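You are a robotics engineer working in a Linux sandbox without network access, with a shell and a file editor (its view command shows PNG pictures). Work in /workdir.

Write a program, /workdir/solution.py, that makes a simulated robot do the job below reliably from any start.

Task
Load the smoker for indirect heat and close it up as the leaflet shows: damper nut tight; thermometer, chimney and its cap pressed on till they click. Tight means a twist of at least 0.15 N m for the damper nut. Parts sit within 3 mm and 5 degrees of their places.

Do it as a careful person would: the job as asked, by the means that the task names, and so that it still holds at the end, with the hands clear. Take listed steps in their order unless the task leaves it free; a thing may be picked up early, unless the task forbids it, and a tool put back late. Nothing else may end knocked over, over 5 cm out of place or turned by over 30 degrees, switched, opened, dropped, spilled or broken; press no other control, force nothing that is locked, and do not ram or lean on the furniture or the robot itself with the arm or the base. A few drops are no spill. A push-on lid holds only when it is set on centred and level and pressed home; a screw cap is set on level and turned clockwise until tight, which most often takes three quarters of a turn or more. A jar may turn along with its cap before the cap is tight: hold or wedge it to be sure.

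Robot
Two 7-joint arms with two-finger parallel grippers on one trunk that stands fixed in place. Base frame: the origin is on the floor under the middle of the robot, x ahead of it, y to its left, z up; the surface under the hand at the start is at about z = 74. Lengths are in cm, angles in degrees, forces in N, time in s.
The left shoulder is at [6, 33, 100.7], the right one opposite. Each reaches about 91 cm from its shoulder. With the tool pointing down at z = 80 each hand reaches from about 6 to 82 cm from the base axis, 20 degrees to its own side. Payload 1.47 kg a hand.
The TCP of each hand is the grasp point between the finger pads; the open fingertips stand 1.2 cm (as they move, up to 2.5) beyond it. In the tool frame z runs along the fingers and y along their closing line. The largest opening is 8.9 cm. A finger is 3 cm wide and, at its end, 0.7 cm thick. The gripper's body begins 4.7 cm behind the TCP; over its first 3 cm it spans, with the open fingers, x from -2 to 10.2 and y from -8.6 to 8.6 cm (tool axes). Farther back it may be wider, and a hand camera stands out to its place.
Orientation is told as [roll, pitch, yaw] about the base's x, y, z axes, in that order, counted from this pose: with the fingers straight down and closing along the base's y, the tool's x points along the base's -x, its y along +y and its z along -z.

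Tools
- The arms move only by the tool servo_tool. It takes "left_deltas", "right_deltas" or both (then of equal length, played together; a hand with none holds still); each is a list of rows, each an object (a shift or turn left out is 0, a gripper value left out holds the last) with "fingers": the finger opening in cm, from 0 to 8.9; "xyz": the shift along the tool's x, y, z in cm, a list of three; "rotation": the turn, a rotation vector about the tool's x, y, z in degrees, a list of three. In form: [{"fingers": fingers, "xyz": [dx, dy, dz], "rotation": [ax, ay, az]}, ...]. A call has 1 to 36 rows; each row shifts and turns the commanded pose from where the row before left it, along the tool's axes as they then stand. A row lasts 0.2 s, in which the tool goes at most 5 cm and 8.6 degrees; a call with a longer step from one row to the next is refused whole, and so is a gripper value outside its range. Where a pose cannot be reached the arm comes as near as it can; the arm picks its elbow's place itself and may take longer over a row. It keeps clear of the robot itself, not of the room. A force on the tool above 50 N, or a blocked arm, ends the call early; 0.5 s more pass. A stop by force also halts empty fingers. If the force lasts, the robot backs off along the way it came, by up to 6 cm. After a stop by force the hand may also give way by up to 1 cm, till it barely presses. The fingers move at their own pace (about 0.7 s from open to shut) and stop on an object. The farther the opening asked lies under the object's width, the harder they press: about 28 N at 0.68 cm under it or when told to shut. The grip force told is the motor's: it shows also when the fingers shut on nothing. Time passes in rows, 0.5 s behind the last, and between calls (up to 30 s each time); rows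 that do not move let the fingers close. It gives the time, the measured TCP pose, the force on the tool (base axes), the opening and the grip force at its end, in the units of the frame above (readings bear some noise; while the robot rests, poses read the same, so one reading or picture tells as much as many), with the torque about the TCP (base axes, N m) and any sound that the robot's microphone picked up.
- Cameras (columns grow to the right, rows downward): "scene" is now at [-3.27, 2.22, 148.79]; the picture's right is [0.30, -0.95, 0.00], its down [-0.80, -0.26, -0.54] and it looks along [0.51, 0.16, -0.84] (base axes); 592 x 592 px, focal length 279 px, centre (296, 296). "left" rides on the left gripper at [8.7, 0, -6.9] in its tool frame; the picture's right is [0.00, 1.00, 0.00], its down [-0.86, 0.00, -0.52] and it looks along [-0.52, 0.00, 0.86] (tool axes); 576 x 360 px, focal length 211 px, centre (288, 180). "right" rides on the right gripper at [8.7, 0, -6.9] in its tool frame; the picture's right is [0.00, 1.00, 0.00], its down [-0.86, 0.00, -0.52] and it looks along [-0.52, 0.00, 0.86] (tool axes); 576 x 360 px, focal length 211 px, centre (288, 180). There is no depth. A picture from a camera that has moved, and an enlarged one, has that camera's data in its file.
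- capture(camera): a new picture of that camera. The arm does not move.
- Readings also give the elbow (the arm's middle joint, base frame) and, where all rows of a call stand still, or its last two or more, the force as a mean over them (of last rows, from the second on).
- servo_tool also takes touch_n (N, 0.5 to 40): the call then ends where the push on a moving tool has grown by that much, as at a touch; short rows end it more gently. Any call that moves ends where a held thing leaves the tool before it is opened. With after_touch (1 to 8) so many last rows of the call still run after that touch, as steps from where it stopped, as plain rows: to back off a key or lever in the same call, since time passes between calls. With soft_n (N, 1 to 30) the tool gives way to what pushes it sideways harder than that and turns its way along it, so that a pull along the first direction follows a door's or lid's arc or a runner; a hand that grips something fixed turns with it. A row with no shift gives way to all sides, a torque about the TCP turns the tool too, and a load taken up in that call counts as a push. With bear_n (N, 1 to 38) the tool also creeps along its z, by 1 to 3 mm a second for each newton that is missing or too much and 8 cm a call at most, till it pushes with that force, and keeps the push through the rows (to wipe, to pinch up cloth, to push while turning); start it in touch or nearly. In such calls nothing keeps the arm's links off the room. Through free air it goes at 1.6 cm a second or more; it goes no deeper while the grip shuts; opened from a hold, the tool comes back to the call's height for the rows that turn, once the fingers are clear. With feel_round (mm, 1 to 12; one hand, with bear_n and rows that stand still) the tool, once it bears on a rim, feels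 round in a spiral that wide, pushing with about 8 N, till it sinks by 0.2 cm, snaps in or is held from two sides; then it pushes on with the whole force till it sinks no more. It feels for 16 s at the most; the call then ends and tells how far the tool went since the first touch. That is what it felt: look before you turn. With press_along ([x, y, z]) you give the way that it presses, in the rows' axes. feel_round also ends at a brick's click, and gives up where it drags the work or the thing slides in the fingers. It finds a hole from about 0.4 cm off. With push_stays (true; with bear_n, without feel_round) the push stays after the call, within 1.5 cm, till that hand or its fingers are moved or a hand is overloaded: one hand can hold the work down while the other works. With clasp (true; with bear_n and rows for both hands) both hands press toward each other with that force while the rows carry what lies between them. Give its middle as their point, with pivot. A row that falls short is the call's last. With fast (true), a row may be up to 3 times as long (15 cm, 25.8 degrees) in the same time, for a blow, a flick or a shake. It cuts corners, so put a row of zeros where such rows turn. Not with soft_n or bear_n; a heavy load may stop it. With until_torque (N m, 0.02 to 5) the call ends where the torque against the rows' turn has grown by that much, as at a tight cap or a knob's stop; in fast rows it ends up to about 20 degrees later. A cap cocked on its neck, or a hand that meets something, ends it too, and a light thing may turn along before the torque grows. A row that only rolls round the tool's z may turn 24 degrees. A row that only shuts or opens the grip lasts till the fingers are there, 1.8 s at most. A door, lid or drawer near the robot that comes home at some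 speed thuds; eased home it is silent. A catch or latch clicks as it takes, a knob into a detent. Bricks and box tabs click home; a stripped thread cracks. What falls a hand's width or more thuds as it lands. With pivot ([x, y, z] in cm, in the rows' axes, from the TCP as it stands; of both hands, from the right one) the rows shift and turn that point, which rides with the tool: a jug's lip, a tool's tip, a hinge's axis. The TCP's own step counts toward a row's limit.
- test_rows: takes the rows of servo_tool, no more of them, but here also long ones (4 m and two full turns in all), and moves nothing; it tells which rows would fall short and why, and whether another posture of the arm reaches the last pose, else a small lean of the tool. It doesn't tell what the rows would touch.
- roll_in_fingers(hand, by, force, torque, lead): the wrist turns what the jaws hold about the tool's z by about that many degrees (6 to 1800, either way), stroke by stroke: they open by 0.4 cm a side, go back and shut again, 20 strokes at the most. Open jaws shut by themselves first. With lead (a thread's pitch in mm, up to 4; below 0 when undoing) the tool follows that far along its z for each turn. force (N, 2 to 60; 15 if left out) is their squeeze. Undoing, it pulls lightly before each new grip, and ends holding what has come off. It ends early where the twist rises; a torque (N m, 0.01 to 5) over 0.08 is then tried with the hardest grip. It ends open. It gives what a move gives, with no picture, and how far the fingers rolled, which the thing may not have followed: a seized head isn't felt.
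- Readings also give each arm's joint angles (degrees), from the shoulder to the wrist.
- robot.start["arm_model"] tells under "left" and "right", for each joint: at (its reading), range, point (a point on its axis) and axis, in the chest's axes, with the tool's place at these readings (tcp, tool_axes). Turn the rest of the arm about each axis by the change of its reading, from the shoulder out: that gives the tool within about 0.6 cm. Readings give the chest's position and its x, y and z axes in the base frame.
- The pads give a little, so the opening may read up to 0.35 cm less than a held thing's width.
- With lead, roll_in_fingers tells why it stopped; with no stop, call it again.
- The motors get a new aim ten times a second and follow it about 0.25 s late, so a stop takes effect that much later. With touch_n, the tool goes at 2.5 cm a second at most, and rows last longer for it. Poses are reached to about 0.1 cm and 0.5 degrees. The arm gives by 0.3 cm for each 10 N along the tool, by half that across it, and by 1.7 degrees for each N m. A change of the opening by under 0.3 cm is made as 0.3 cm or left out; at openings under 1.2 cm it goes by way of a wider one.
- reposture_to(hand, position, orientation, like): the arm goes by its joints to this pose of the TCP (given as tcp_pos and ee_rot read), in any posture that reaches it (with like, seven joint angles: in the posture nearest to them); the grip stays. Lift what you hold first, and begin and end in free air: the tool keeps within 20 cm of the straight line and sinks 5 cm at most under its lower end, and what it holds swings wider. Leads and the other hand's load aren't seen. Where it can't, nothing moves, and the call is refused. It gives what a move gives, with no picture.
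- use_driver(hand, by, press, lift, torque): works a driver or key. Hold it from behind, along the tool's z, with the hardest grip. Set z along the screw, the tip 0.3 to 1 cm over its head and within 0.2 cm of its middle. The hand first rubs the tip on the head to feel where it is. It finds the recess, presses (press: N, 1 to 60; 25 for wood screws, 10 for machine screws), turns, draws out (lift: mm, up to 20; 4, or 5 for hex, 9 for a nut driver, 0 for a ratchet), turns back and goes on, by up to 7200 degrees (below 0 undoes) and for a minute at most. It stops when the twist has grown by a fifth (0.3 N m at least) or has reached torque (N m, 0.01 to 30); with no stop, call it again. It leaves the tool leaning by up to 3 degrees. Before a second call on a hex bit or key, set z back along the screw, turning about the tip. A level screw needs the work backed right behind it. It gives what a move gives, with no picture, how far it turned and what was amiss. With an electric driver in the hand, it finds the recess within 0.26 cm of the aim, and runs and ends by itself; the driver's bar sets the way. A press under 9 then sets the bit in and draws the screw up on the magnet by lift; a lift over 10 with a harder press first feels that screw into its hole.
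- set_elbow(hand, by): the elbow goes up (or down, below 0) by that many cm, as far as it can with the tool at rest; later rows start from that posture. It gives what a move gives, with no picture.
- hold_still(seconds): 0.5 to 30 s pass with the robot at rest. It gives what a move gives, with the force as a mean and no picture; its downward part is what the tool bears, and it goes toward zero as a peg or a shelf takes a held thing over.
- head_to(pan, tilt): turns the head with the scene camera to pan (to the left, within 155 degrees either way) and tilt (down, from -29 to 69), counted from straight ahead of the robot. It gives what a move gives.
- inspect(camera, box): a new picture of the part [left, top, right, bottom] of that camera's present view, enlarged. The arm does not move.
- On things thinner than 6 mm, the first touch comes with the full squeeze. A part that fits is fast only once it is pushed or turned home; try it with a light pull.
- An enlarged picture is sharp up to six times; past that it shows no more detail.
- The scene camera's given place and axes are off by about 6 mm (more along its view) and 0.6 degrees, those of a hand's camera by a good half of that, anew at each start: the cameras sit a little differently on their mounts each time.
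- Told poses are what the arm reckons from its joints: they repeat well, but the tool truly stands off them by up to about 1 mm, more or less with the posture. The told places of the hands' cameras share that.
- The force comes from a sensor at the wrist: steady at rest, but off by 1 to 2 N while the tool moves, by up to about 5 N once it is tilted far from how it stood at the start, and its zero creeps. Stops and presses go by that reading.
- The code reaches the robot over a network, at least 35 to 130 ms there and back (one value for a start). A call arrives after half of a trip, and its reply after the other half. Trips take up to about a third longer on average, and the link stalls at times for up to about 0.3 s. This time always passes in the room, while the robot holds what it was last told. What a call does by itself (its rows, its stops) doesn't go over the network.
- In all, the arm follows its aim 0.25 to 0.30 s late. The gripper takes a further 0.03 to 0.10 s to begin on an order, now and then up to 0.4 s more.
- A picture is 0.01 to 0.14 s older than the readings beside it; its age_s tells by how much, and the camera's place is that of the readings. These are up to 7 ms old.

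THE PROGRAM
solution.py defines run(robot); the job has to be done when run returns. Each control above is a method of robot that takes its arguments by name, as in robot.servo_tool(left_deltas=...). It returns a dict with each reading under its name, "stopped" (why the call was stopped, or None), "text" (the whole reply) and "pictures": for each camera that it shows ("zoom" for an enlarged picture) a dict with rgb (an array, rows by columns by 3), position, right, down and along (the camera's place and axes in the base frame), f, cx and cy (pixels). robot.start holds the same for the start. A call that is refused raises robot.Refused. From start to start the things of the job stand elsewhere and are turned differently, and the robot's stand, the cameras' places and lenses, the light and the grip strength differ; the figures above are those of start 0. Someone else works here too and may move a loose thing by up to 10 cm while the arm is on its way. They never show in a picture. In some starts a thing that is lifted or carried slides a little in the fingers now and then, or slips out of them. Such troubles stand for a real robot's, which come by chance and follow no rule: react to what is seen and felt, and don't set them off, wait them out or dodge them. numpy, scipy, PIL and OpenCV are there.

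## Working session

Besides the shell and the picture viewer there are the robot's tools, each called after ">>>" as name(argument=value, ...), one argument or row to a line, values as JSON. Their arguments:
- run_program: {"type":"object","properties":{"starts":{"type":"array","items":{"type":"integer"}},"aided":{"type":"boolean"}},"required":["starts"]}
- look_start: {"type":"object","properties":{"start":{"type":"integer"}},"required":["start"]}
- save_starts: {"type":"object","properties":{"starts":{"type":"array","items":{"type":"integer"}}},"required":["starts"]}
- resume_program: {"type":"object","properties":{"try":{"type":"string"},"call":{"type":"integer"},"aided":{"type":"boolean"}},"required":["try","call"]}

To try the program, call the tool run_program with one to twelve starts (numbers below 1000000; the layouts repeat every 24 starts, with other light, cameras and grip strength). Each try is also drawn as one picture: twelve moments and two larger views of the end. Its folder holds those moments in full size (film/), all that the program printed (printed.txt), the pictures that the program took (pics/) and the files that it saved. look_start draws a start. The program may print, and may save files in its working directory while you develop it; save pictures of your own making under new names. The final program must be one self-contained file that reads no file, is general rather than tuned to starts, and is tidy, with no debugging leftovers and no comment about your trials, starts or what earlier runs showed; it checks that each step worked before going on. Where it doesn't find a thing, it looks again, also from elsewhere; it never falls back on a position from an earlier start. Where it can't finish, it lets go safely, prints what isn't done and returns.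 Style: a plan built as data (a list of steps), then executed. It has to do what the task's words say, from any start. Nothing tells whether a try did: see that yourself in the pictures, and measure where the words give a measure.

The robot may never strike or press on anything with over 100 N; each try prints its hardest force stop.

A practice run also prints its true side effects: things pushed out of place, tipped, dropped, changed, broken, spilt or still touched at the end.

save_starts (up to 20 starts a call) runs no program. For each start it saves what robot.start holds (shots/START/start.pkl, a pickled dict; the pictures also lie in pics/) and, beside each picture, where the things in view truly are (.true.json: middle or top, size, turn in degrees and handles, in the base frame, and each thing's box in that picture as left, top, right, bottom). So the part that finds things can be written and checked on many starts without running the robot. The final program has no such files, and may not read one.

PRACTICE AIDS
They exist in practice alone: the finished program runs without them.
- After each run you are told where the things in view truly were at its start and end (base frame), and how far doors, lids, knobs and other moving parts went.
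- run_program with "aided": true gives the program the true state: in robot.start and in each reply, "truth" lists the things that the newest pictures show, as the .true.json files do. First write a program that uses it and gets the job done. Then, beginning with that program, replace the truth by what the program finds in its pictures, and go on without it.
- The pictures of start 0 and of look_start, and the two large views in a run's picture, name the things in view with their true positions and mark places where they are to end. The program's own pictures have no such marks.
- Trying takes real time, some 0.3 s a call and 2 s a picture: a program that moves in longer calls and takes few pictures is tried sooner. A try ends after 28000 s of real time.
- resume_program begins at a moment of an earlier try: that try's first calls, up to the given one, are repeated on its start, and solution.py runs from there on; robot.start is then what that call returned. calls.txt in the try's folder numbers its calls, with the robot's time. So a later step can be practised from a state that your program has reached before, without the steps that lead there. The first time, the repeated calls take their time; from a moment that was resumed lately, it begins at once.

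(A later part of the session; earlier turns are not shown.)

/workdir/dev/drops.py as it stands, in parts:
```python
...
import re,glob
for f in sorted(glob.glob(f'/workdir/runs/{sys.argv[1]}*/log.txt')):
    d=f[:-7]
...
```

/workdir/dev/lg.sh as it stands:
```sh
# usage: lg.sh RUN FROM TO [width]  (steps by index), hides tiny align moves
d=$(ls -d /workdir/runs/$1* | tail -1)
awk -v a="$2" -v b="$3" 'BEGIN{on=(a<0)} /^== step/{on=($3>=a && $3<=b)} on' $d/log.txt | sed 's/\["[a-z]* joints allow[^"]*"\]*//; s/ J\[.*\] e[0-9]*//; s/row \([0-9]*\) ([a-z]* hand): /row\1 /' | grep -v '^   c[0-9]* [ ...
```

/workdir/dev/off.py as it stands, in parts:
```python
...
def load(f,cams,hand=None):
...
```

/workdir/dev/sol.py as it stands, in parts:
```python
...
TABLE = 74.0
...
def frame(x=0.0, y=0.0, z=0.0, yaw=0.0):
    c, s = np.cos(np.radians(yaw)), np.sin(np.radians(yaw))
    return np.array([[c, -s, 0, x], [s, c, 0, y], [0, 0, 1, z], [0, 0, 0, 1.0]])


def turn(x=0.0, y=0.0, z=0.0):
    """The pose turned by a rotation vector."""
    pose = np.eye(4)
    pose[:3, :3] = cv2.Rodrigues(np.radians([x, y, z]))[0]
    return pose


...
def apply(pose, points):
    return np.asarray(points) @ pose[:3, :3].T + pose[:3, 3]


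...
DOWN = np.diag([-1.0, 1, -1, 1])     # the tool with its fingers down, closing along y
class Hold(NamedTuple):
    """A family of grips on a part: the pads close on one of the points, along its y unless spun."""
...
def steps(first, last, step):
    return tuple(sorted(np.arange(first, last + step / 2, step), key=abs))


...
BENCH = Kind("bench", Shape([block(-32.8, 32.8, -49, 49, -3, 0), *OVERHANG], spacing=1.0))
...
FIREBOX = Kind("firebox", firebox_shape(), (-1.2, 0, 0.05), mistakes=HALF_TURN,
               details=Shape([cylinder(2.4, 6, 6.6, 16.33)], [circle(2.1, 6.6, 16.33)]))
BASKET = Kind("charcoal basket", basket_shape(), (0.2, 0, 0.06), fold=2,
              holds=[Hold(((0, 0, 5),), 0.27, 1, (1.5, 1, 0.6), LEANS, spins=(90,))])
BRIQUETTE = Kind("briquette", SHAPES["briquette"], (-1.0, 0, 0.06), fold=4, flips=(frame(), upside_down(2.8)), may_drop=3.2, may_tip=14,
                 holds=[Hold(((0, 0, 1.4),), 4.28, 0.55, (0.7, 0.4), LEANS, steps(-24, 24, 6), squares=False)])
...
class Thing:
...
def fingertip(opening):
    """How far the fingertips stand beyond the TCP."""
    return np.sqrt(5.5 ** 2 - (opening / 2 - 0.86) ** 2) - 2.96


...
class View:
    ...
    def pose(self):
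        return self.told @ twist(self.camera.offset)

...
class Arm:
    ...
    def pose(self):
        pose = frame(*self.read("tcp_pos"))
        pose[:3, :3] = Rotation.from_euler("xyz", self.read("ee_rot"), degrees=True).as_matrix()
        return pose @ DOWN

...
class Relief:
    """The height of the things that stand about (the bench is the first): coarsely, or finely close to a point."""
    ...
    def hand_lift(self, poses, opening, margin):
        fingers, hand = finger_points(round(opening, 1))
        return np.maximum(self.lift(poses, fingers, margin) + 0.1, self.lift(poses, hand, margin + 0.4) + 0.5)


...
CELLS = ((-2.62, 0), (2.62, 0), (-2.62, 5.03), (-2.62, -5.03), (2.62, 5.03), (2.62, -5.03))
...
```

```bash
cd /workdir/dev; cat fake.py | head -60; cat > b1.py <<'E'
from fake import *
bench=Thing(BENCH,frame(55,0,TABLE)); box=Thing(FIREBOX,frame(50,0,TABLE)); bas=Thing(BASKET,box.pose@frame(-7.2,0,2.9))
cells=[Thing(BRIQUETTE,bas.pose@frame(x,y,.4)) for x,y in CELLS]
for name,i in (('outer mid',0),('inner mid',1),('outer corner',2),('inner corner',4)):
  for full in (0,1):
    T=[bench,box,bas]+([c for k,c in enumerate(cells) if k!=i] if full else [])
    R=Relief(T,cells[i].middle)
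    print(name,'full' if full else 'empty')
    for spin,w in ((0,4.28),(45,5.1)):
      for depth in (0.7,0.4,0,-0.45):
        out=[]
        for rolls in ((0,),(-4,4),(-8,8),(-14,14)):
          h=Hold(((0,0,1.4),),w,.5,(depth,),steps(-45,45,5),rolls,(spin,spin+90,spin+180,spin+270),sides=(0,.5,-.5,.9,-.9),squares=False)
          G=[];info=[]
          for p,r,s,sd in product(h.pitches,h.rolls,h.spins,h.sides):
            G.append(frame(0,0,1.4,s)@DOWN@turn(y=p)@turn(x=r)@frame(sd,0,depth-fingertip(w))); info.append((p,r,s,sd))
          P=cells[i].pose@np.array(G)
          lift=np.maximum(R.hand_lift(P,w,.1),R.hand_lift(P,w+.55,.1))
          k=np.argmin(np.maximum(lift,0)+np.abs(np.array(info)[:,0])/400+np.abs(np.array(info)[:,3])/10)
          out.append(f"{lift[k]:.2f} p{info[k][0]:.0f} r{info[k][1]} s{info[k][2]} sd{info[k][3]}")
        print('   spin',spin,'depth',depth,' | '.join(out))
E
python b1.py
```

```text
"""offline planner harness: kinematic fake robot, no vision"""
import sys,pickle,time,json
sys.path.insert(0,'/workdir/dev')
import sol
from sol import *
from off import NAMES,truth,tool_of
import smalltruth
np.set_printoptions(precision=2,suppress=True,linewidth=160)
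S0=pickle.load(open('/workdir/runs/016_start24/start0.pkl','rb'))
K={k.name:k for k in list(NAMES.values())+[BENCH]}
class Fake:
    class Refused(Exception): pass
    def __init__(s): s.start=dict(S0); s.P={h:PARKED[h].copy() for h in HANDS}; s.w={h:8.9 for h in HANDS}; s.start.update(s.read()); s.rows=0
    def read(s):
        r={'stopped':None,'text':''}
        for h,P in s.P.items():
            r[h+'_tcp_pos']=P[:3,3].tolist(); r[h+'_ee_rot']=Rotation.from_matrix((P@DOWN)[:3,:3]).as_euler('xyz',degrees=True).tolist(); r[h+'_grip_width']=s.w[h]; r[h+'_gripper_force']=10; r[h+'_elbow']=[0,0,125]; r[h+'_joint angles']=[0]*7
        return r
    def servo_tool(s,**k):
        for h in HANDS:
            for row in k.get(h+'_deltas',[]):
                s.rows+=1
                s.P[h]=s.P[h]@twist(np.r_[row.get('xyz',[0,0,0]),row.get('rotation',[0,0,0])]); s.w[h]=row.get('fingers',s.w[h])
        return s.read()
    def test_rows(s,**k): return {}
    def reposture_to(s,**k): return s.read()
def restore(path):
    st=pickle.load(open(path,'rb')); job=Job(Fake(),PLAN); I=job.scene.inventory
    for t,x in zip(I,st['things']): t.pose,t.support,t.base,t.found=x[1],x[2],None if x[3] is None else I[x[3]],x[4]
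    return job
def world(s):
    kn,_=pickle.load(open(f'/workdir/dev/known/known{s}.pkl','rb'))
    T=[Thing(K[n],p) for n,p in kn if K[n] is not PIPE]; x,y,z,yaw=smalltruth.S[s][3]
    T.append(Thing(PIPE,frame(x,y,74,yaw+90)@PIPE.rests[1]))
    if not any(t.kind is CAP for t in T):
        x,y,z,yaw=smalltruth.S[s][4]; T.append(Thing(CAP,frame(x,y,74,yaw)@CAP.rests[1]))
    for t in T: straighten(t)
    job=Job(Fake(),PLAN); job.scene.inventory=T; job.scene.bench=T[0]
    return job
PUTS=[s for s in PLAN if hasattr(s,'place')]
outer mid empty
   spin 0 depth 0.7 0.50 p0 r0 s0 sd0 | 0.69 p0 r-4 s0 sd0 | 1.54 p0 r-8 s0 sd0 | 2.88 p0 r-14 s0 sd0
   spin 0 depth 0.4 0.20 p0 r0 s0 sd0 | 0.39 p0 r-4 s0 sd0 | 1.24 p0 r-8 s0 sd0 | 2.83 p0 r-14 s0 sd0
   spin 0 depth 0 -0.20 p0 r0 s0 sd0 | -0.01 p0 r-4 s0 sd0 | 0.85 p0 r-8 s0 sd0 | 2.56 p0 r-14 s0 sd0
   spin 0 depth -0.45 -0.65 p0 r0 s0 sd0 | -0.46 p0 r-4 s0 sd0 | 0.40 p0 r-8 s0 sd0 | 2.14 p0 r-14 s0 sd0
   spin 45 depth 0.7 5.43 p20 r0 s45 sd-0.9 | 5.35 p-10 r-4 s135 sd0.9 | 5.43 p5 r-8 s45 sd-0.9 | 5.38 p45 r-14 s45 sd0.5
   spin 45 depth 0.4 4.97 p-15 r0 s135 sd0.9 | 5.03 p-10 r-4 s135 sd0.9 | 5.13 p-5 r-8 s135 sd0.9 | 4.89 p45 r-14 s45 sd0.9
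   spin 45 depth 0 4.44 p10 r0 s45 sd-0.9 | 4.51 p5 r-4 s45 sd-0.9 | 4.44 p25 r-8 s315 sd-0.9 | 4.52 p45 r-14 s45 sd0.9
   spin 45 depth -0.45 4.00 p10 r0 s45 sd-0.9 | 3.95 p15 r-4 s315 sd-0.9 | 3.83 p-20 r-8 s225 sd0.9 | 4.42 p5 r-14 s135 sd0.5
outer mid full
   spin 0 depth 0.7 1.60 p0 r0 s0 sd0 | 1.82 p0 r-4 s0 sd0 | 1.89 p0 r-8 s0 sd0 | 2.88 p0 r-14 s0 sd0
   spin 0 depth 0.4 1.30 p0 r0 s0 sd0 | 1.52 p0 r-4 s0 sd0 | 1.73 p0 r-8 s0 sd0 | 2.83 p0 r-14 s0 sd0
   spin 0 depth 0 0.90 p0 r0 s0 sd0 | 1.12 p0 r-4 s0 sd0 | 1.34 p0 r-8 s0 sd0 | 2.56 p0 r-14 s0 sd0
   spin 0 depth -0.45 0.45 p0 r0 s0 sd0 | 0.78 p0 r-4 s0 sd0 | 1.00 p0 r-8 s0 sd0 | 2.14 p0 r-14 s0 sd0
   spin 45 depth 0.7 5.43 p20 r0 s45 sd-0.9 | 5.35 p-10 r-4 s135 sd0.9 | 5.43 p5 r-8 s45 sd-0.9 | 5.38 p45 r-14 s45 sd0.5
   spin 45 depth 0.4 4.97 p-15 r0 s135 sd0.9 | 5.03 p-10 r-4 s135 sd0.9 | 5.13 p-5 r-8 s135 sd0.9 | 4.89 p45 r-14 s45 sd0.9
   spin 45 depth 0 4.44 p10 r0 s45 sd-0.9 | 4.51 p5 r-4 s45 sd-0.9 | 4.44 p25 r-8 s315 sd-0.9 | 4.52 p45 r-14 s45 sd0.9
   spin 45 depth -0.45 4.00 p10 r0 s45 sd-0.9 | 3.95 p15 r-4 s315 sd-0.9 | 3.83 p-20 r-8 s225 sd0.9 | 4.42 p5 r-14 s135 sd0.5
inner mid empty
   spin 0 depth 0.7 0.50 p0 r0 s0 sd0 | 0.69 p0 r-4 s0 sd0 | 1.54 p0 r-8 s0 sd0 | 2.88 p0 r-14 s0 sd0
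   spin 0 depth 0.4 0.20 p0 r0 s0 sd0 | 0.39 p0 r-4 s0 sd0 | 1.24 p0 r-8 s0 sd0 | 2.83 p0 r-14 s0 sd0
   spin 0 depth 0 -0.20 p0 r0 s0 sd0 | -0.01 p0 r-4 s0 sd0 | 0.85 p0 r-8 s0 sd0 | 2.56 p0 r-14 s0 sd0
   spin 0 depth -0.45 -0.65 p0 r0 s0 sd0 | -0.46 p0 r-4 s0 sd0 | 0.40 p0 r-8 s0 sd0 | 2.14 p0 r-14 s0 sd0
   spin 45 depth 0.7 4.35 p20 r0 s135 sd0.9 | 4.22 p45 r-4 s45 sd0.5 | 4.09 p40 r-8 s45 sd0 | 2.80 p30 r-14 s45 sd-0.9
   spin 45 depth 0.4 4.13 p45 r0 s45 sd0.9 | 3.89 p45 r-4 s45 sd0.5 | 2.16 p30 r-8 s45 sd-0.9 | 1.93 p15 r-14 s45 sd-0.9
   spin 45 depth 0 3.68 p35 r0 s45 sd0 | 1.14 p20 r-4 s45 sd-0.9 | 1.18 p15 r-8 s45 sd-0.9 | 1.26 p5 r-14 s45 sd-0.9
   spin 45 depth -0.45 0.20 p10 r0 s45 sd-0.9 | 0.39 p10 r-4 s45 sd-0.9 | 0.49 p-5 r-8 s135 sd0.9 | 0.83 p-5 r-14 s135 sd0.9
inner mid full
   spin 0 depth 0.7 1.60 p0 r0 s0 sd0 | 1.82 p0 r-4 s0 sd0 | 1.89 p0 r-8 s0 sd0 | 2.88 p0 r-14 s0 sd0
   spin 0 depth 0.4 1.30 p0 r0 s0 sd0 | 1.52 p0 r-4 s0 sd0 | 1.73 p0 r-8 s0 sd0 | 2.83 p0 r-14 s0 sd0
   spin 0 depth 0 0.90 p0 r0 s0 sd0 | 1.12 p0 r-4 s0 sd0 | 1.34 p0 r-8 s0 sd0 | 2.56 p0 r-14 s0 sd0
   spin 0 depth -0.45 0.45 p0 r0 s0 sd0 | 0.78 p0 r-4 s0 sd0 | 1.00 p0 r-8 s0 sd0 | 2.14 p0 r-14 s0 sd0
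   spin 45 depth 0.7 4.35 p20 r0 s135 sd0.9 | 4.22 p45 r-4 s45 sd0.5 | 4.09 p40 r-8 s45 sd0 | 2.80 p30 r-14 s45 sd-0.9
   spin 45 depth 0.4 4.13 p45 r0 s45 sd0.9 | 3.89 p45 r-4 s45 sd0.5 | 2.54 p30 r-8 s45 sd-0.9 | 1.93 p15 r-14 s45 sd-0.9
   spin 45 depth 0 3.68 p35 r0 s45 sd0 | 2.03 p20 r-4 s45 sd-0.9 | 1.62 p15 r-8 s45 sd-0.9 | 1.26 p5 r-14 s45 sd-0.9
   spin 45 depth -0.45 1.40 p10 r0 s45 sd-0.9 | 1.18 p-10 r-4 s135 sd0.9 | 0.75 p-5 r-8 s135 sd0.9 | 0.83 p-5 r-14 s135 sd0.9
outer corner empty
   spin 0 depth 0.7 6.61 p5 r0 s0 sd0 | 6.36 p5 r-4 s0 sd0 | 6.08 p0 r-8 s0 sd0 | 5.05 p-5 r-14 s0 sd0
   spin 0 depth 0.4 6.32 p5 r0 s0 sd0 | 6.03 p0 r-4 s0 sd0 | 5.62 p5 r-8 s0 sd0 | 4.77 p0 r-14 s0 sd0
   spin 0 depth 0 5.92 p5 r0 s0 sd0 | 5.63 p0 r-4 s0 sd0 | 5.08 p0 r-8 s0 sd0 | 4.35 p0 r-14 s0 sd0
   spin 0 depth -0.45 5.47 p5 r0 s0 sd0 | 5.11 p0 r-4 s0 sd0 | 4.22 p0 r8 s180 sd0 | 3.52 p0 r14 s180 sd-0.5
   spin 45 depth 0.7 5.18 p45 r0 s315 sd-0.9 | 5.01 p45 r-4 s315 sd-0.9 | 5.63 p45 r8 s315 sd-0.5 | 6.00 p5 r-14 s135 sd0.9
   spin 45 depth 0.4 1.94 p40 r0 s315 sd-0.9 | 2.20 p40 r-4 s315 sd-0.9 | 3.23 p45 r-8 s315 sd-0.9 | 5.68 p20 r14 s225 sd0.9
   spin 45 depth 0 0.82 p30 r0 s315 sd-0.9 | 1.12 p40 r4 s315 sd-0.9 | 2.66 p45 r-8 s315 sd-0.5 | 5.26 p-25 r14 s225 sd-0.9
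   spin 45 depth -0.45 0.10 p30 r0 s315 sd-0.9 | 0.32 p35 r4 s315 sd-0.9 | 2.07 p45 r-8 s315 sd-0.5 | 4.04 p40 r-14 s315 sd-0.9
outer corner full
   spin 0 depth 0.7 6.61 p5 r0 s0 sd0 | 6.36 p5 r-4 s0 sd0 | 6.08 p0 r-8 s0 sd0 | 5.05 p-5 r-14 s0 sd0
   spin 0 depth 0.4 6.32 p5 r0 s0 sd0 | 6.03 p0 r-4 s0 sd0 | 5.62 p5 r-8 s0 sd0 | 4.77 p0 r-14 s0 sd0
   spin 0 depth 0 5.92 p5 r0 s0 sd0 | 5.63 p0 r-4 s0 sd0 | 5.08 p0 r-8 s0 sd0 | 4.35 p0 r-14 s0 sd0
   spin 0 depth -0.45 5.47 p5 r0 s0 sd0 | 5.11 p0 r-4 s0 sd0 | 4.22 p0 r8 s180 sd0 | 3.52 p0 r14 s180 sd-0.5
   spin 45 depth 0.7 5.18 p45 r0 s315 sd-0.9 | 5.01 p45 r-4 s315 sd-0.9 | 5.63 p45 r8 s315 sd-0.5 | 6.00 p5 r-14 s135 sd0.9
   spin 45 depth 0.4 3.04 p40 r0 s315 sd-0.9 | 3.01 p30 r-4 s315 sd-0.9 | 3.23 p45 r-8 s315 sd-0.9 | 5.68 p20 r14 s225 sd0.9
   spin 45 depth 0 2.55 p45 r0 s315 sd-0.5 | 2.53 p35 r-4 s315 sd-0.5 | 2.66 p45 r-8 s315 sd-0.5 | 5.26 p-25 r14 s225 sd-0.9
   spin 45 depth -0.45 1.83 p-20 r0 s135 sd0.9 | 1.84 p40 r-4 s315 sd0 | 2.45 p35 r-8 s315 sd-0.5 | 4.04 p40 r-14 s315 sd-0.9
inner corner empty
   spin 0 depth 0.7 1.12 p0 r0 s90 sd0 | 0.95 p0 r-4 s270 sd0 | 1.51 p0 r-8 s90 sd0 | 1.79 p0 r-14 s90 sd0
   spin 0 depth 0.4 0.82 p0 r0 s90 sd0 | 0.65 p0 r-4 s270 sd0 | 1.21 p0 r-8 s90 sd0 | 1.50 p0 r-14 s90 sd0
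   spin 0 depth 0 0.42 p0 r0 s90 sd0 | 0.25 p0 r-4 s270 sd0 | 0.81 p0 r-8 s90 sd0 | 1.11 p0 r-14 s90 sd0
   spin 0 depth -0.45 -0.03 p0 r0 s90 sd0 | -0.20 p0 r-4 s270 sd0 | 0.37 p0 r-8 s90 sd0 | 0.67 p0 r-14 s90 sd0
   spin 45 depth 0.7 5.13 p-45 r0 s135 sd0 | 4.84 p45 r-4 s315 sd0 | 1.67 p25 r8 s225 sd-0.9 | 1.79 p15 r14 s225 sd-0.9
   spin 45 depth 0.4 3.61 p40 r0 s315 sd-0.9 | 2.84 p30 r4 s225 sd-0.9 | 1.28 p20 r8 s225 sd-0.9 | 1.51 p15 r14 s225 sd-0.9
   spin 45 depth 0 2.98 p30 r0 s315 sd-0.9 | 0.77 p20 r4 s225 sd-0.9 | 0.78 p20 r8 s225 sd-0.9 | 1.14 p15 r14 s225 sd-0.5
   spin 45 depth -0.45 1.25 p20 r0 s225 sd-0.9 | 0.14 p15 r4 s225 sd-0.9 | 0.35 p20 r8 s225 sd-0.5 | 0.71 p25 r14 s225 sd0
inner corner full
   spin 0 depth 0.7 1.32 p0 r0 s90 sd0 | 1.31 p0 r-4 s90 sd0 | 1.51 p0 r-8 s90 sd0 | 1.79 p0 r-14 s90 sd0
   spin 0 depth 0.4 1.02 p0 r0 s90 sd0 | 1.02 p0 r-4 s90 sd0 | 1.21 p0 r-8 s90 sd0 | 1.50 p0 r-14 s90 sd0
   spin 0 depth 0 0.62 p0 r0 s90 sd0 | 0.62 p0 r-4 s90 sd0 | 0.81 p0 r-8 s90 sd0 | 1.11 p0 r-14 s90 sd0
   spin 0 depth -0.45 0.17 p0 r0 s90 sd0 | 0.17 p0 r-4 s90 sd0 | 0.37 p0 r-8 s90 sd0 | 0.67 p0 r-14 s90 sd0
   spin 45 depth 0.7 5.13 p-45 r0 s135 sd0 | 4.84 p45 r-4 s315 sd0 | 3.29 p25 r8 s225 sd-0.9 | 3.27 p40 r14 s225 sd-0.5
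   spin 45 depth 0.4 3.61 p40 r0 s315 sd-0.9 | 3.01 p30 r4 s225 sd-0.9 | 2.96 p20 r8 s225 sd-0.9 | 2.76 p35 r14 s225 sd-0.5
   spin 45 depth 0 2.98 p30 r0 s315 sd-0.9 | 2.42 p20 r4 s225 sd-0.9 | 2.46 p25 r8 s225 sd-0.5 | 1.94 p35 r14 s225 sd0
   spin 45 depth -0.45 1.83 p20 r0 s225 sd-0.9 | 1.83 p15 r4 s225 sd-0.9 | 1.84 p35 r8 s225 sd0 | 1.04 p35 r14 s225 sd0.5
```

```bash
cd /workdir; sh dev/lg.sh 020_start25 2 3 220 | grep -v "^c[0-9]" ; sh dev/lg.sh 020_start32 2 3 220 | grep -v "^c[0-9]"; python -c "
import pickle;s=pickle.load(open('runs/020_start25/state3.pkl','rb'));print(s['things'][1][5][:1])"; cat dev/slides.py | head -30; cat dev/mont.py | head -30
```

```text
== step 2 put the briquette in its place call 63 t 116.0 real 223
 choose 0.9s briquette [37.27 41.38 75.4] yaw 74 tilt 0 sup 0.95 left cost 1.44 open 6.1 drop 0.20 tilts 0/0/0 tip[0. 0. 1.] to [55.9 26.9 77.3]
 refit v26 briquette s0.81 n6 at[37.27 41.38 75.4] yaw 73.5 tilt 0.0 d[0. -0.01 -0.] | truth d[-0.03 -0.02 -0.] yaw -106.0 tilt 0
 refit v27 briquette s0.81 n6 at[37.28 41.38 75.4] yaw 73.5 tilt 0.0 d[0.01 0. 0.] | truth d[-0.02 -0.02 0.] yaw -106.0 tilt 0
 load v29 briquette at[0.06 0. 2.03] s0.83 | true[0.01 0.04 1.99] tilt 1 (est 0)
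 load v30 briquette at[0.06 0. 2.03] s0.75 | true[0.15 0.03 1.98] tilt 0 (est 0)
 load v31 briquette at[-0.26 -0.01 2.09] s0.45 SLID d[-0.32 -0.01 0.06] r[-0.3 3.9 0.2] | true[0.1 -0. 2.03] tilt 0 (est 4)
 refit v32 briquette s0.72 n1 at[55.69 26.97 78.7] yaw -91.6 tilt 0.0 d[-0.23 -0. -0.] | truth d[-0.11 0.17 -0.] yaw -90.0 tilt 0
 refit v32,33,34 briquette s0.75 n3 at[55.79 26.88 78.7] yaw -89.8 tilt 0.0 d[0.09 -0.09 0.] | truth d[-0.01 0.08 -0.] yaw -90.0 tilt 0
 refit v32,33,34 briquette s0.77 n6 at[55.79 26.88 78.7] yaw -89.8 tilt 0.0 d[0. 0. 0.] | truth d[-0.01 0.08 -0.] yaw -90.0 tilt 0
briquette: 1.2 mm and 1.4 degrees off its place
 TRUE offset briquette [-0.08 -0.09 -0.] yaw 2 tilt 0
== step 3 put the briquette in its place call 96 t 157.8 real 283
 choose 0.7s briquette [33.37 26.28 75.4] yaw 10 tilt 0 sup 0.93 left cost 0.99 open 6.1 drop 0.20 tilts 0/0/0 tip[0. 0. 1.] to [55.79 21.66 77.3]
 refit v35 briquette s0.80 n6 at[33.38 26.28 75.4] yaw 10.0 tilt 0.0 d[0.01 0.01 0.] | truth d[-0.02 -0.02 0.] yaw 100.0 tilt 0
 refit v36 briquette s0.79 n6 at[33.38 26.29 75.4] yaw 10.2 tilt 0.0 d[0. 0. 0.] | truth d[-0.02 -0.01 0.] yaw 100.0 tilt 0
 load v38 briquette at[-0. 0. 2.02] s0.89 | true[0.01 -0.03 1.99] tilt 0 (est 0)
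 load v39 briquette at[-0. 0. 2.02] s0.74 | true[-0.05 0.05 1.97] tilt 0 (est 0)
 load v40 briquette at[-0.41 0.03 2.04] s0.37 SLID d[-0.4 0.03 0.02] r[0.8 7.8 -0.1] | true[-0.07 0.01 1.96] tilt 0 (est 8)
 refit v41 briquette s0.66 n1 at[55.72 21.74 78.7] yaw -92.4 tilt 0.0 d[-0.1 0.11 0.] | truth d[0.02 0.04 -0.] yaw 84.0 tilt 0
briquette: 1.1 mm and 1.2 degrees off its place
 TRUE offset briquette [0.18 -0.15 -0.] yaw -5 tilt 0
== step 2 put the briquette in its place call 69 t 124.3 real 230
 choose 0.8s briquette [34.79 41.87 75.4] yaw 83 tilt 0 sup 0.87 left cost 1.67 open 6.1 drop 0.20 tilts 0/0/0 tip[0. 0. 1.] to [50.58 27.84 77.3]
 refit v26 briquette s0.85 n6 at[34.8 41.84 75.4] yaw 83.5 tilt 0.0 d[0.02 -0.03 -0.] | truth d[0. 0.04 0.] yaw -97.0 tilt 0
 refit v27 briquette s0.80 n6 at[34.8 41.83 75.4] yaw 83.4 tilt 0.0 d[-0. -0.01 0.] | truth d[0. 0.03 0.] yaw -97.0 tilt 0
 load v29 briquette at[0. 0. 1.97] s0.90 | true[0.02 0.01 1.99] tilt 1 (est 0)
 load v30 briquette at[0. 0. 1.97] s0.69 | true[-0.01 0.05 1.98] tilt 1 (est 0)
 load v31 briquette at[-0.3 -0.01 1.98] s0.44 SLID d[-0.31 -0.01 0.01] r[0.2 4.9 -0.2] | true[0.03 -0.03 1.95] tilt 1 (est 5)
 refit v32 briquette s0.77 n1 at[50.6 27.52 78.7] yaw -87.6 tilt 0.0 d[0.02 -0.35 -0.] | truth d[0. 0.02 0.] yaw -177.0 tilt 0
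 refit v32,33,34 briquette s0.76 n3 at[50.62 27.55 78.7] yaw -87.5 tilt 0.0 d[0.01 0.04 -0.] | truth d[0.02 0.05 0.] yaw -177.0 tilt 0
 refit v32,33,34 briquette s0.76 n6 at[50.62 27.55 78.7] yaw -87.5 tilt 0.0 d[0. 0. 0.] | truth d[0.02 0.05 0.] yaw -177.0 tilt 0
briquette: 2.9 mm and 2.4 degrees off its place
 TRUE offset briquette [0.32 0. -0.] yaw 3 tilt 0
== step 3 put the briquette in its place call 102 t 167.1 real 293
 choose 0.7s briquette [28.5 41.61 75.4] yaw -3 tilt 0 sup 0.84 left cost 1.84 open 6.1 drop 0.20 tilts 0/0/0 tip[0. 0. 1.] to [50.59 22.6 77.3]
 refit v35 briquette s0.85 n6 at[28.5 41.54 75.4] yaw -4.1 tilt 0.0 d[-0. -0.06 -0.] | truth d[0. 0.04 -0.] yaw 177.0 tilt 0
 refit v36 briquette s0.83 n6 at[28.52 41.54 75.4] yaw -3.8 tilt 0.0 d[0.01 0. -0.] | truth d[0.02 0.04 -0.] yaw 177.0 tilt 0
 load v38 briquette at[0.08 0. 2.09] s0.90 | true[0.08 -0.01 2.03] tilt 0 (est 0)
 load v39 briquette at[0.08 0.01 2.04] s0.64 SLID d[-0. 0.01 -0.05] r[0. -0.5 0.] | true[0.13 0.01 2.11] tilt 1 (est 1)
 load v40 briquette at[0.08 0.01 2.04] s0.86 | true[0.12 0.04 2.03] tilt 1 (est 1)
 refit v41 briquette s0.76 n1 at[50.58 22.68 78.7] yaw -89.8 tilt 0.0 d[0.04 0.03 0.] | truth d[0.08 0.08 0.] yaw 180.0 tilt 0
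briquette: 0.8 mm and 0.1 degrees off its place
 TRUE offset briquette [-0.02 -0.1 -0.] yaw 0 tilt 0
['/workdir/runs/020_start25/v002.pkl']
import re,sys,glob,numpy as np
for run in sys.argv[1:]:
  for d in sorted(glob.glob(f'/workdir/runs/{run}*')):
    print('##',d[-11:]); seq=[]; name=None
    def flush():
        global seq
        if len(seq)>1:
            a=np.array([s[0] for s in seq]); 
            if np.ptp(a[:4],axis=0).max()>.17 or np.ptp([s[1] for s in seq[:4]])>3: print('  ',name,[(s[2],s[0].round(2).tolist(),s[1],s[3]) for s in seq[:4]])
        seq=[]
    for l in open(d+'/log.txt'):
        if 'choose' in l: flush()
        m=re.match(r'  load v(\d+) (.*?) at.*true\[(.*)\] tilt (\d+) \(est (\d+)',l)
        if m: name=m[2]; seq.append((np.array(m[3].split(),float),int(m[4])-int(m[5]),int(m[1]),'S' if 'SLID' in l else ''))
        if 'left the tool' in l: print('   LEFT',re.sub(r' [FTJ]\[.*?\]','',l)[:130].strip())
    flush()
import sys
from PIL import Image, ImageDraw
import numpy as np
def mont(files,out,cols=2,scale=1.0,gamma=1.0):
    ims=[Image.open(f).convert('RGB') for f in files]
    w=max(i.width for i in ims); h=max(i.height for i in ims)
    w=int(w*scale); h=int(h*scale)
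    W=Image.new('RGB',(w*cols,h*((len(ims)+cols-1)//cols)))
    for k,(f,im) in enumerate(zip(files,ims)):
        im=im.resize((int(im.width*scale),int(im.height*scale)),Image.LANCZOS)
        if gamma!=1: im=Image.fromarray((255*(np.asarray(im)/255.)**gamma).astype(np.uint8))
        ImageDraw.Draw(im).text((3,3),'/'.join(f.split('/')[-2:])[-34:],fill=(255,255,0))
        W.paste(im,((k%cols)*w,(k//cols)*h))
    W.save(out)
if __name__=='__main__':
    mont(sys.argv[4:],'/tmp/m.png',int(sys.argv[1]),float(sys.argv[2]),float(sys.argv[3]))
```

```bash
cd /workdir/dev; cat > vv.py <<'E'
"""vv.py RUN ids... : montage of saved views"""
import sys,pickle,cv2,numpy as np,glob
d=sorted(glob.glob(f'/workdir/runs/{sys.argv[1]}*'))[-1]; ims=[]
for i in sys.argv[2:]:
    v=pickle.load(open(f'{d}/v{int(i):03d}.pkl','rb')); im=cv2.imdecode(v['picture']['rgb'],1)
    im=cv2.resize((255*(im/255.)**.7).astype(np.uint8),(576,360)); cv2.putText(im,i,(5,15),0,.5,(255,255,0)); ims.append(im)
while len(ims)%2: ims.append(ims[0]*0)
cv2.imwrite('/tmp/m.png',np.vstack([np.hstack(ims[k:k+2]) for k in range(0,len(ims),2)])[...,::-1])
E
python vv.py 020_start25 28 29 30 31
```

```text
(no output)
```

View /tmp/m.png

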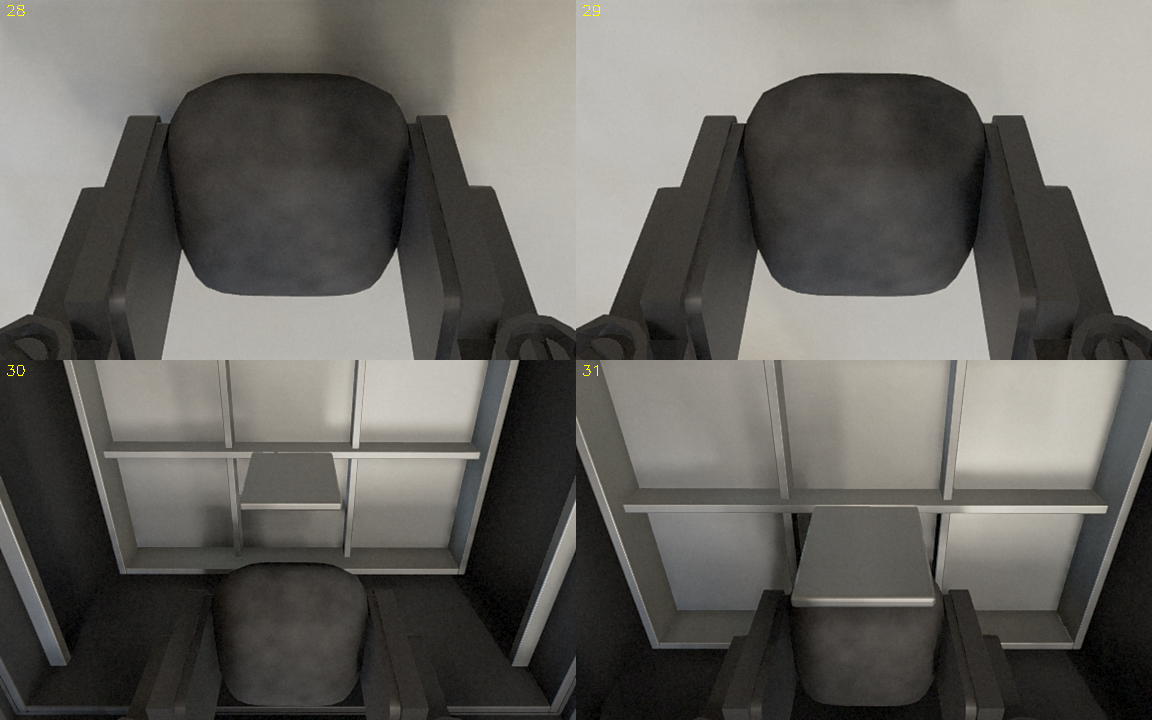

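```bash
cd /workdir/dev; cat > b2.py <<'E'
from fake import *
bench=Thing(BENCH,frame(55,0,TABLE)); box=Thing(FIREBOX,frame(50,0,TABLE)); bas=Thing(BASKET,box.pose@frame(-7.2,0,2.9))
cells=[Thing(BRIQUETTE,bas.pose@frame(x,y,.4)) for x,y in CELLS]
i=2
for full in ((),(0,),(0,1),(0,1,4)):
    T=[bench,box,bas]+[cells[k] for k in full]
    R=Relief(T,cells[i].middle)
    print('with',full)
    for spin in (0,90):
      for depth in (0.4,):
        out=[]
        for rel in (0,6,12,18):
          w=4.28; G=[];info=[];low=[]
          for p,r,s in product(steps(-20,20,5),steps(-34,34,2),(spin,spin+180)):
            tip=np.sign(r)*max(abs(r)-rel,0)
            M=cells[i].pose@frame(0,0,1.4,s)@DOWN@turn(x=tip)
            G.append(M@turn(y=p)@turn(x=r-tip)@frame(0,0,depth-fingertip(w))); info.append((p,r,tip)); low.append(apply(M,BRIQUETTE.shape.corners-[0,0,1.4])[:,2].min()-cells[i].pose[2,3])
          P=np.array(G)
          o=[]
          for m in (.1,.3):
            lift=np.maximum(R.hand_lift(P,w,m),R.hand_lift(P,w+.55,m))
            k=np.argmin(lift+np.abs(np.array(info)[:,0])/400)
            o.append(f"{lift[k]:.2f}(gap {lift[k]+low[k]:.2f}) p{info[k][0]:.0f} r{info[k][1]:.0f}")
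          out.append(f"rel{rel}: "+', '.join(o))
        print('  spin',spin,' | '.join(out))
E
python b2.py
```

```text
with ()
  spin 0 rel0: 1.84(gap 1.46) p-5 r30, 3.79(gap 3.35) p0 r-34 | rel6: 1.82(gap 1.53) p-5 r30, 3.79(gap 3.45) p0 r-34 | rel12: 1.81(gap 1.59) p-5 r30, 3.79(gap 3.52) p0 r-34 | rel18: 1.80(gap 1.68) p-5 r30, 3.79(gap 3.61) p0 r-34
  spin 90 rel0: 1.39(gap 1.12) p-5 r-22, 1.66(gap 1.32) p-5 r-28 | rel6: 1.39(gap 1.21) p-5 r-22, 1.67(gap 1.40) p-5 r-28 | rel12: 1.40(gap 1.33) p0 r-22, 1.67(gap 1.49) p-5 r-28 | rel18: 1.40(gap 1.38) p0 r-22, 1.67(gap 1.59) p-5 r-28
with (0,)
  spin 0 rel0: 2.63(gap 2.25) p-5 r30, 3.79(gap 3.35) p0 r-34 | rel6: 2.63(gap 2.33) p-5 r30, 3.79(gap 3.45) p0 r-34 | rel12: 2.64(gap 2.43) p5 r-30, 3.79(gap 3.52) p0 r-34 | rel18: 2.64(gap 2.52) p5 r-30, 3.79(gap 3.61) p0 r-34
  spin 90 rel0: 1.39(gap 1.12) p-5 r-22, 1.66(gap 1.32) p-5 r-28 | rel6: 1.39(gap 1.21) p-5 r-22, 1.67(gap 1.40) p-5 r-28 | rel12: 1.40(gap 1.33) p0 r-22, 1.67(gap 1.49) p-5 r-28 | rel18: 1.40(gap 1.38) p0 r-22, 1.67(gap 1.59) p-5 r-28
with (0, 1)
  spin 0 rel0: 2.63(gap 2.25) p-5 r30, 3.79(gap 3.35) p0 r-34 | rel6: 2.63(gap 2.33) p-5 r30, 3.79(gap 3.45) p0 r-34 | rel12: 2.64(gap 2.43) p5 r-30, 3.79(gap 3.52) p0 r-34 | rel18: 2.64(gap 2.52) p5 r-30, 3.79(gap 3.61) p0 r-34
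  spin 90 rel0: 1.39(gap 1.12) p-5 r-22, 1.66(gap 1.32) p-5 r-28 | rel6: 1.39(gap 1.21) p-5 r-22, 1.67(gap 1.40) p-5 r-28 | rel12: 1.40(gap 1.33) p0 r-22, 1.67(gap 1.49) p-5 r-28 | rel18: 1.40(gap 1.38) p0 r-22, 1.67(gap 1.59) p-5 r-28
with (0, 1, 4)
  spin 0 rel0: 2.63(gap 2.25) p-5 r30, 3.79(gap 3.35) p0 r-34 | rel6: 2.63(gap 2.33) p-5 r30, 3.79(gap 3.45) p0 r-34 | rel12: 2.64(gap 2.43) p5 r-30, 3.79(gap 3.52) p0 r-34 | rel18: 2.64(gap 2.52) p5 r-30, 3.79(gap 3.61) p0 r-34
  spin 90 rel0: 2.11(gap 1.84) p0 r-22, 2.44(gap 2.13) p0 r-26 | rel6: 2.11(gap 1.93) p0 r-22, 2.44(gap 2.20) p0 r-26 | rel12: 2.11(gap 2.03) p0 r-22, 2.44(gap 2.30) p0 r-26 | rel18: 2.11(gap 2.08) p0 r-22, 2.44(gap 2.38) p0 r-26
```

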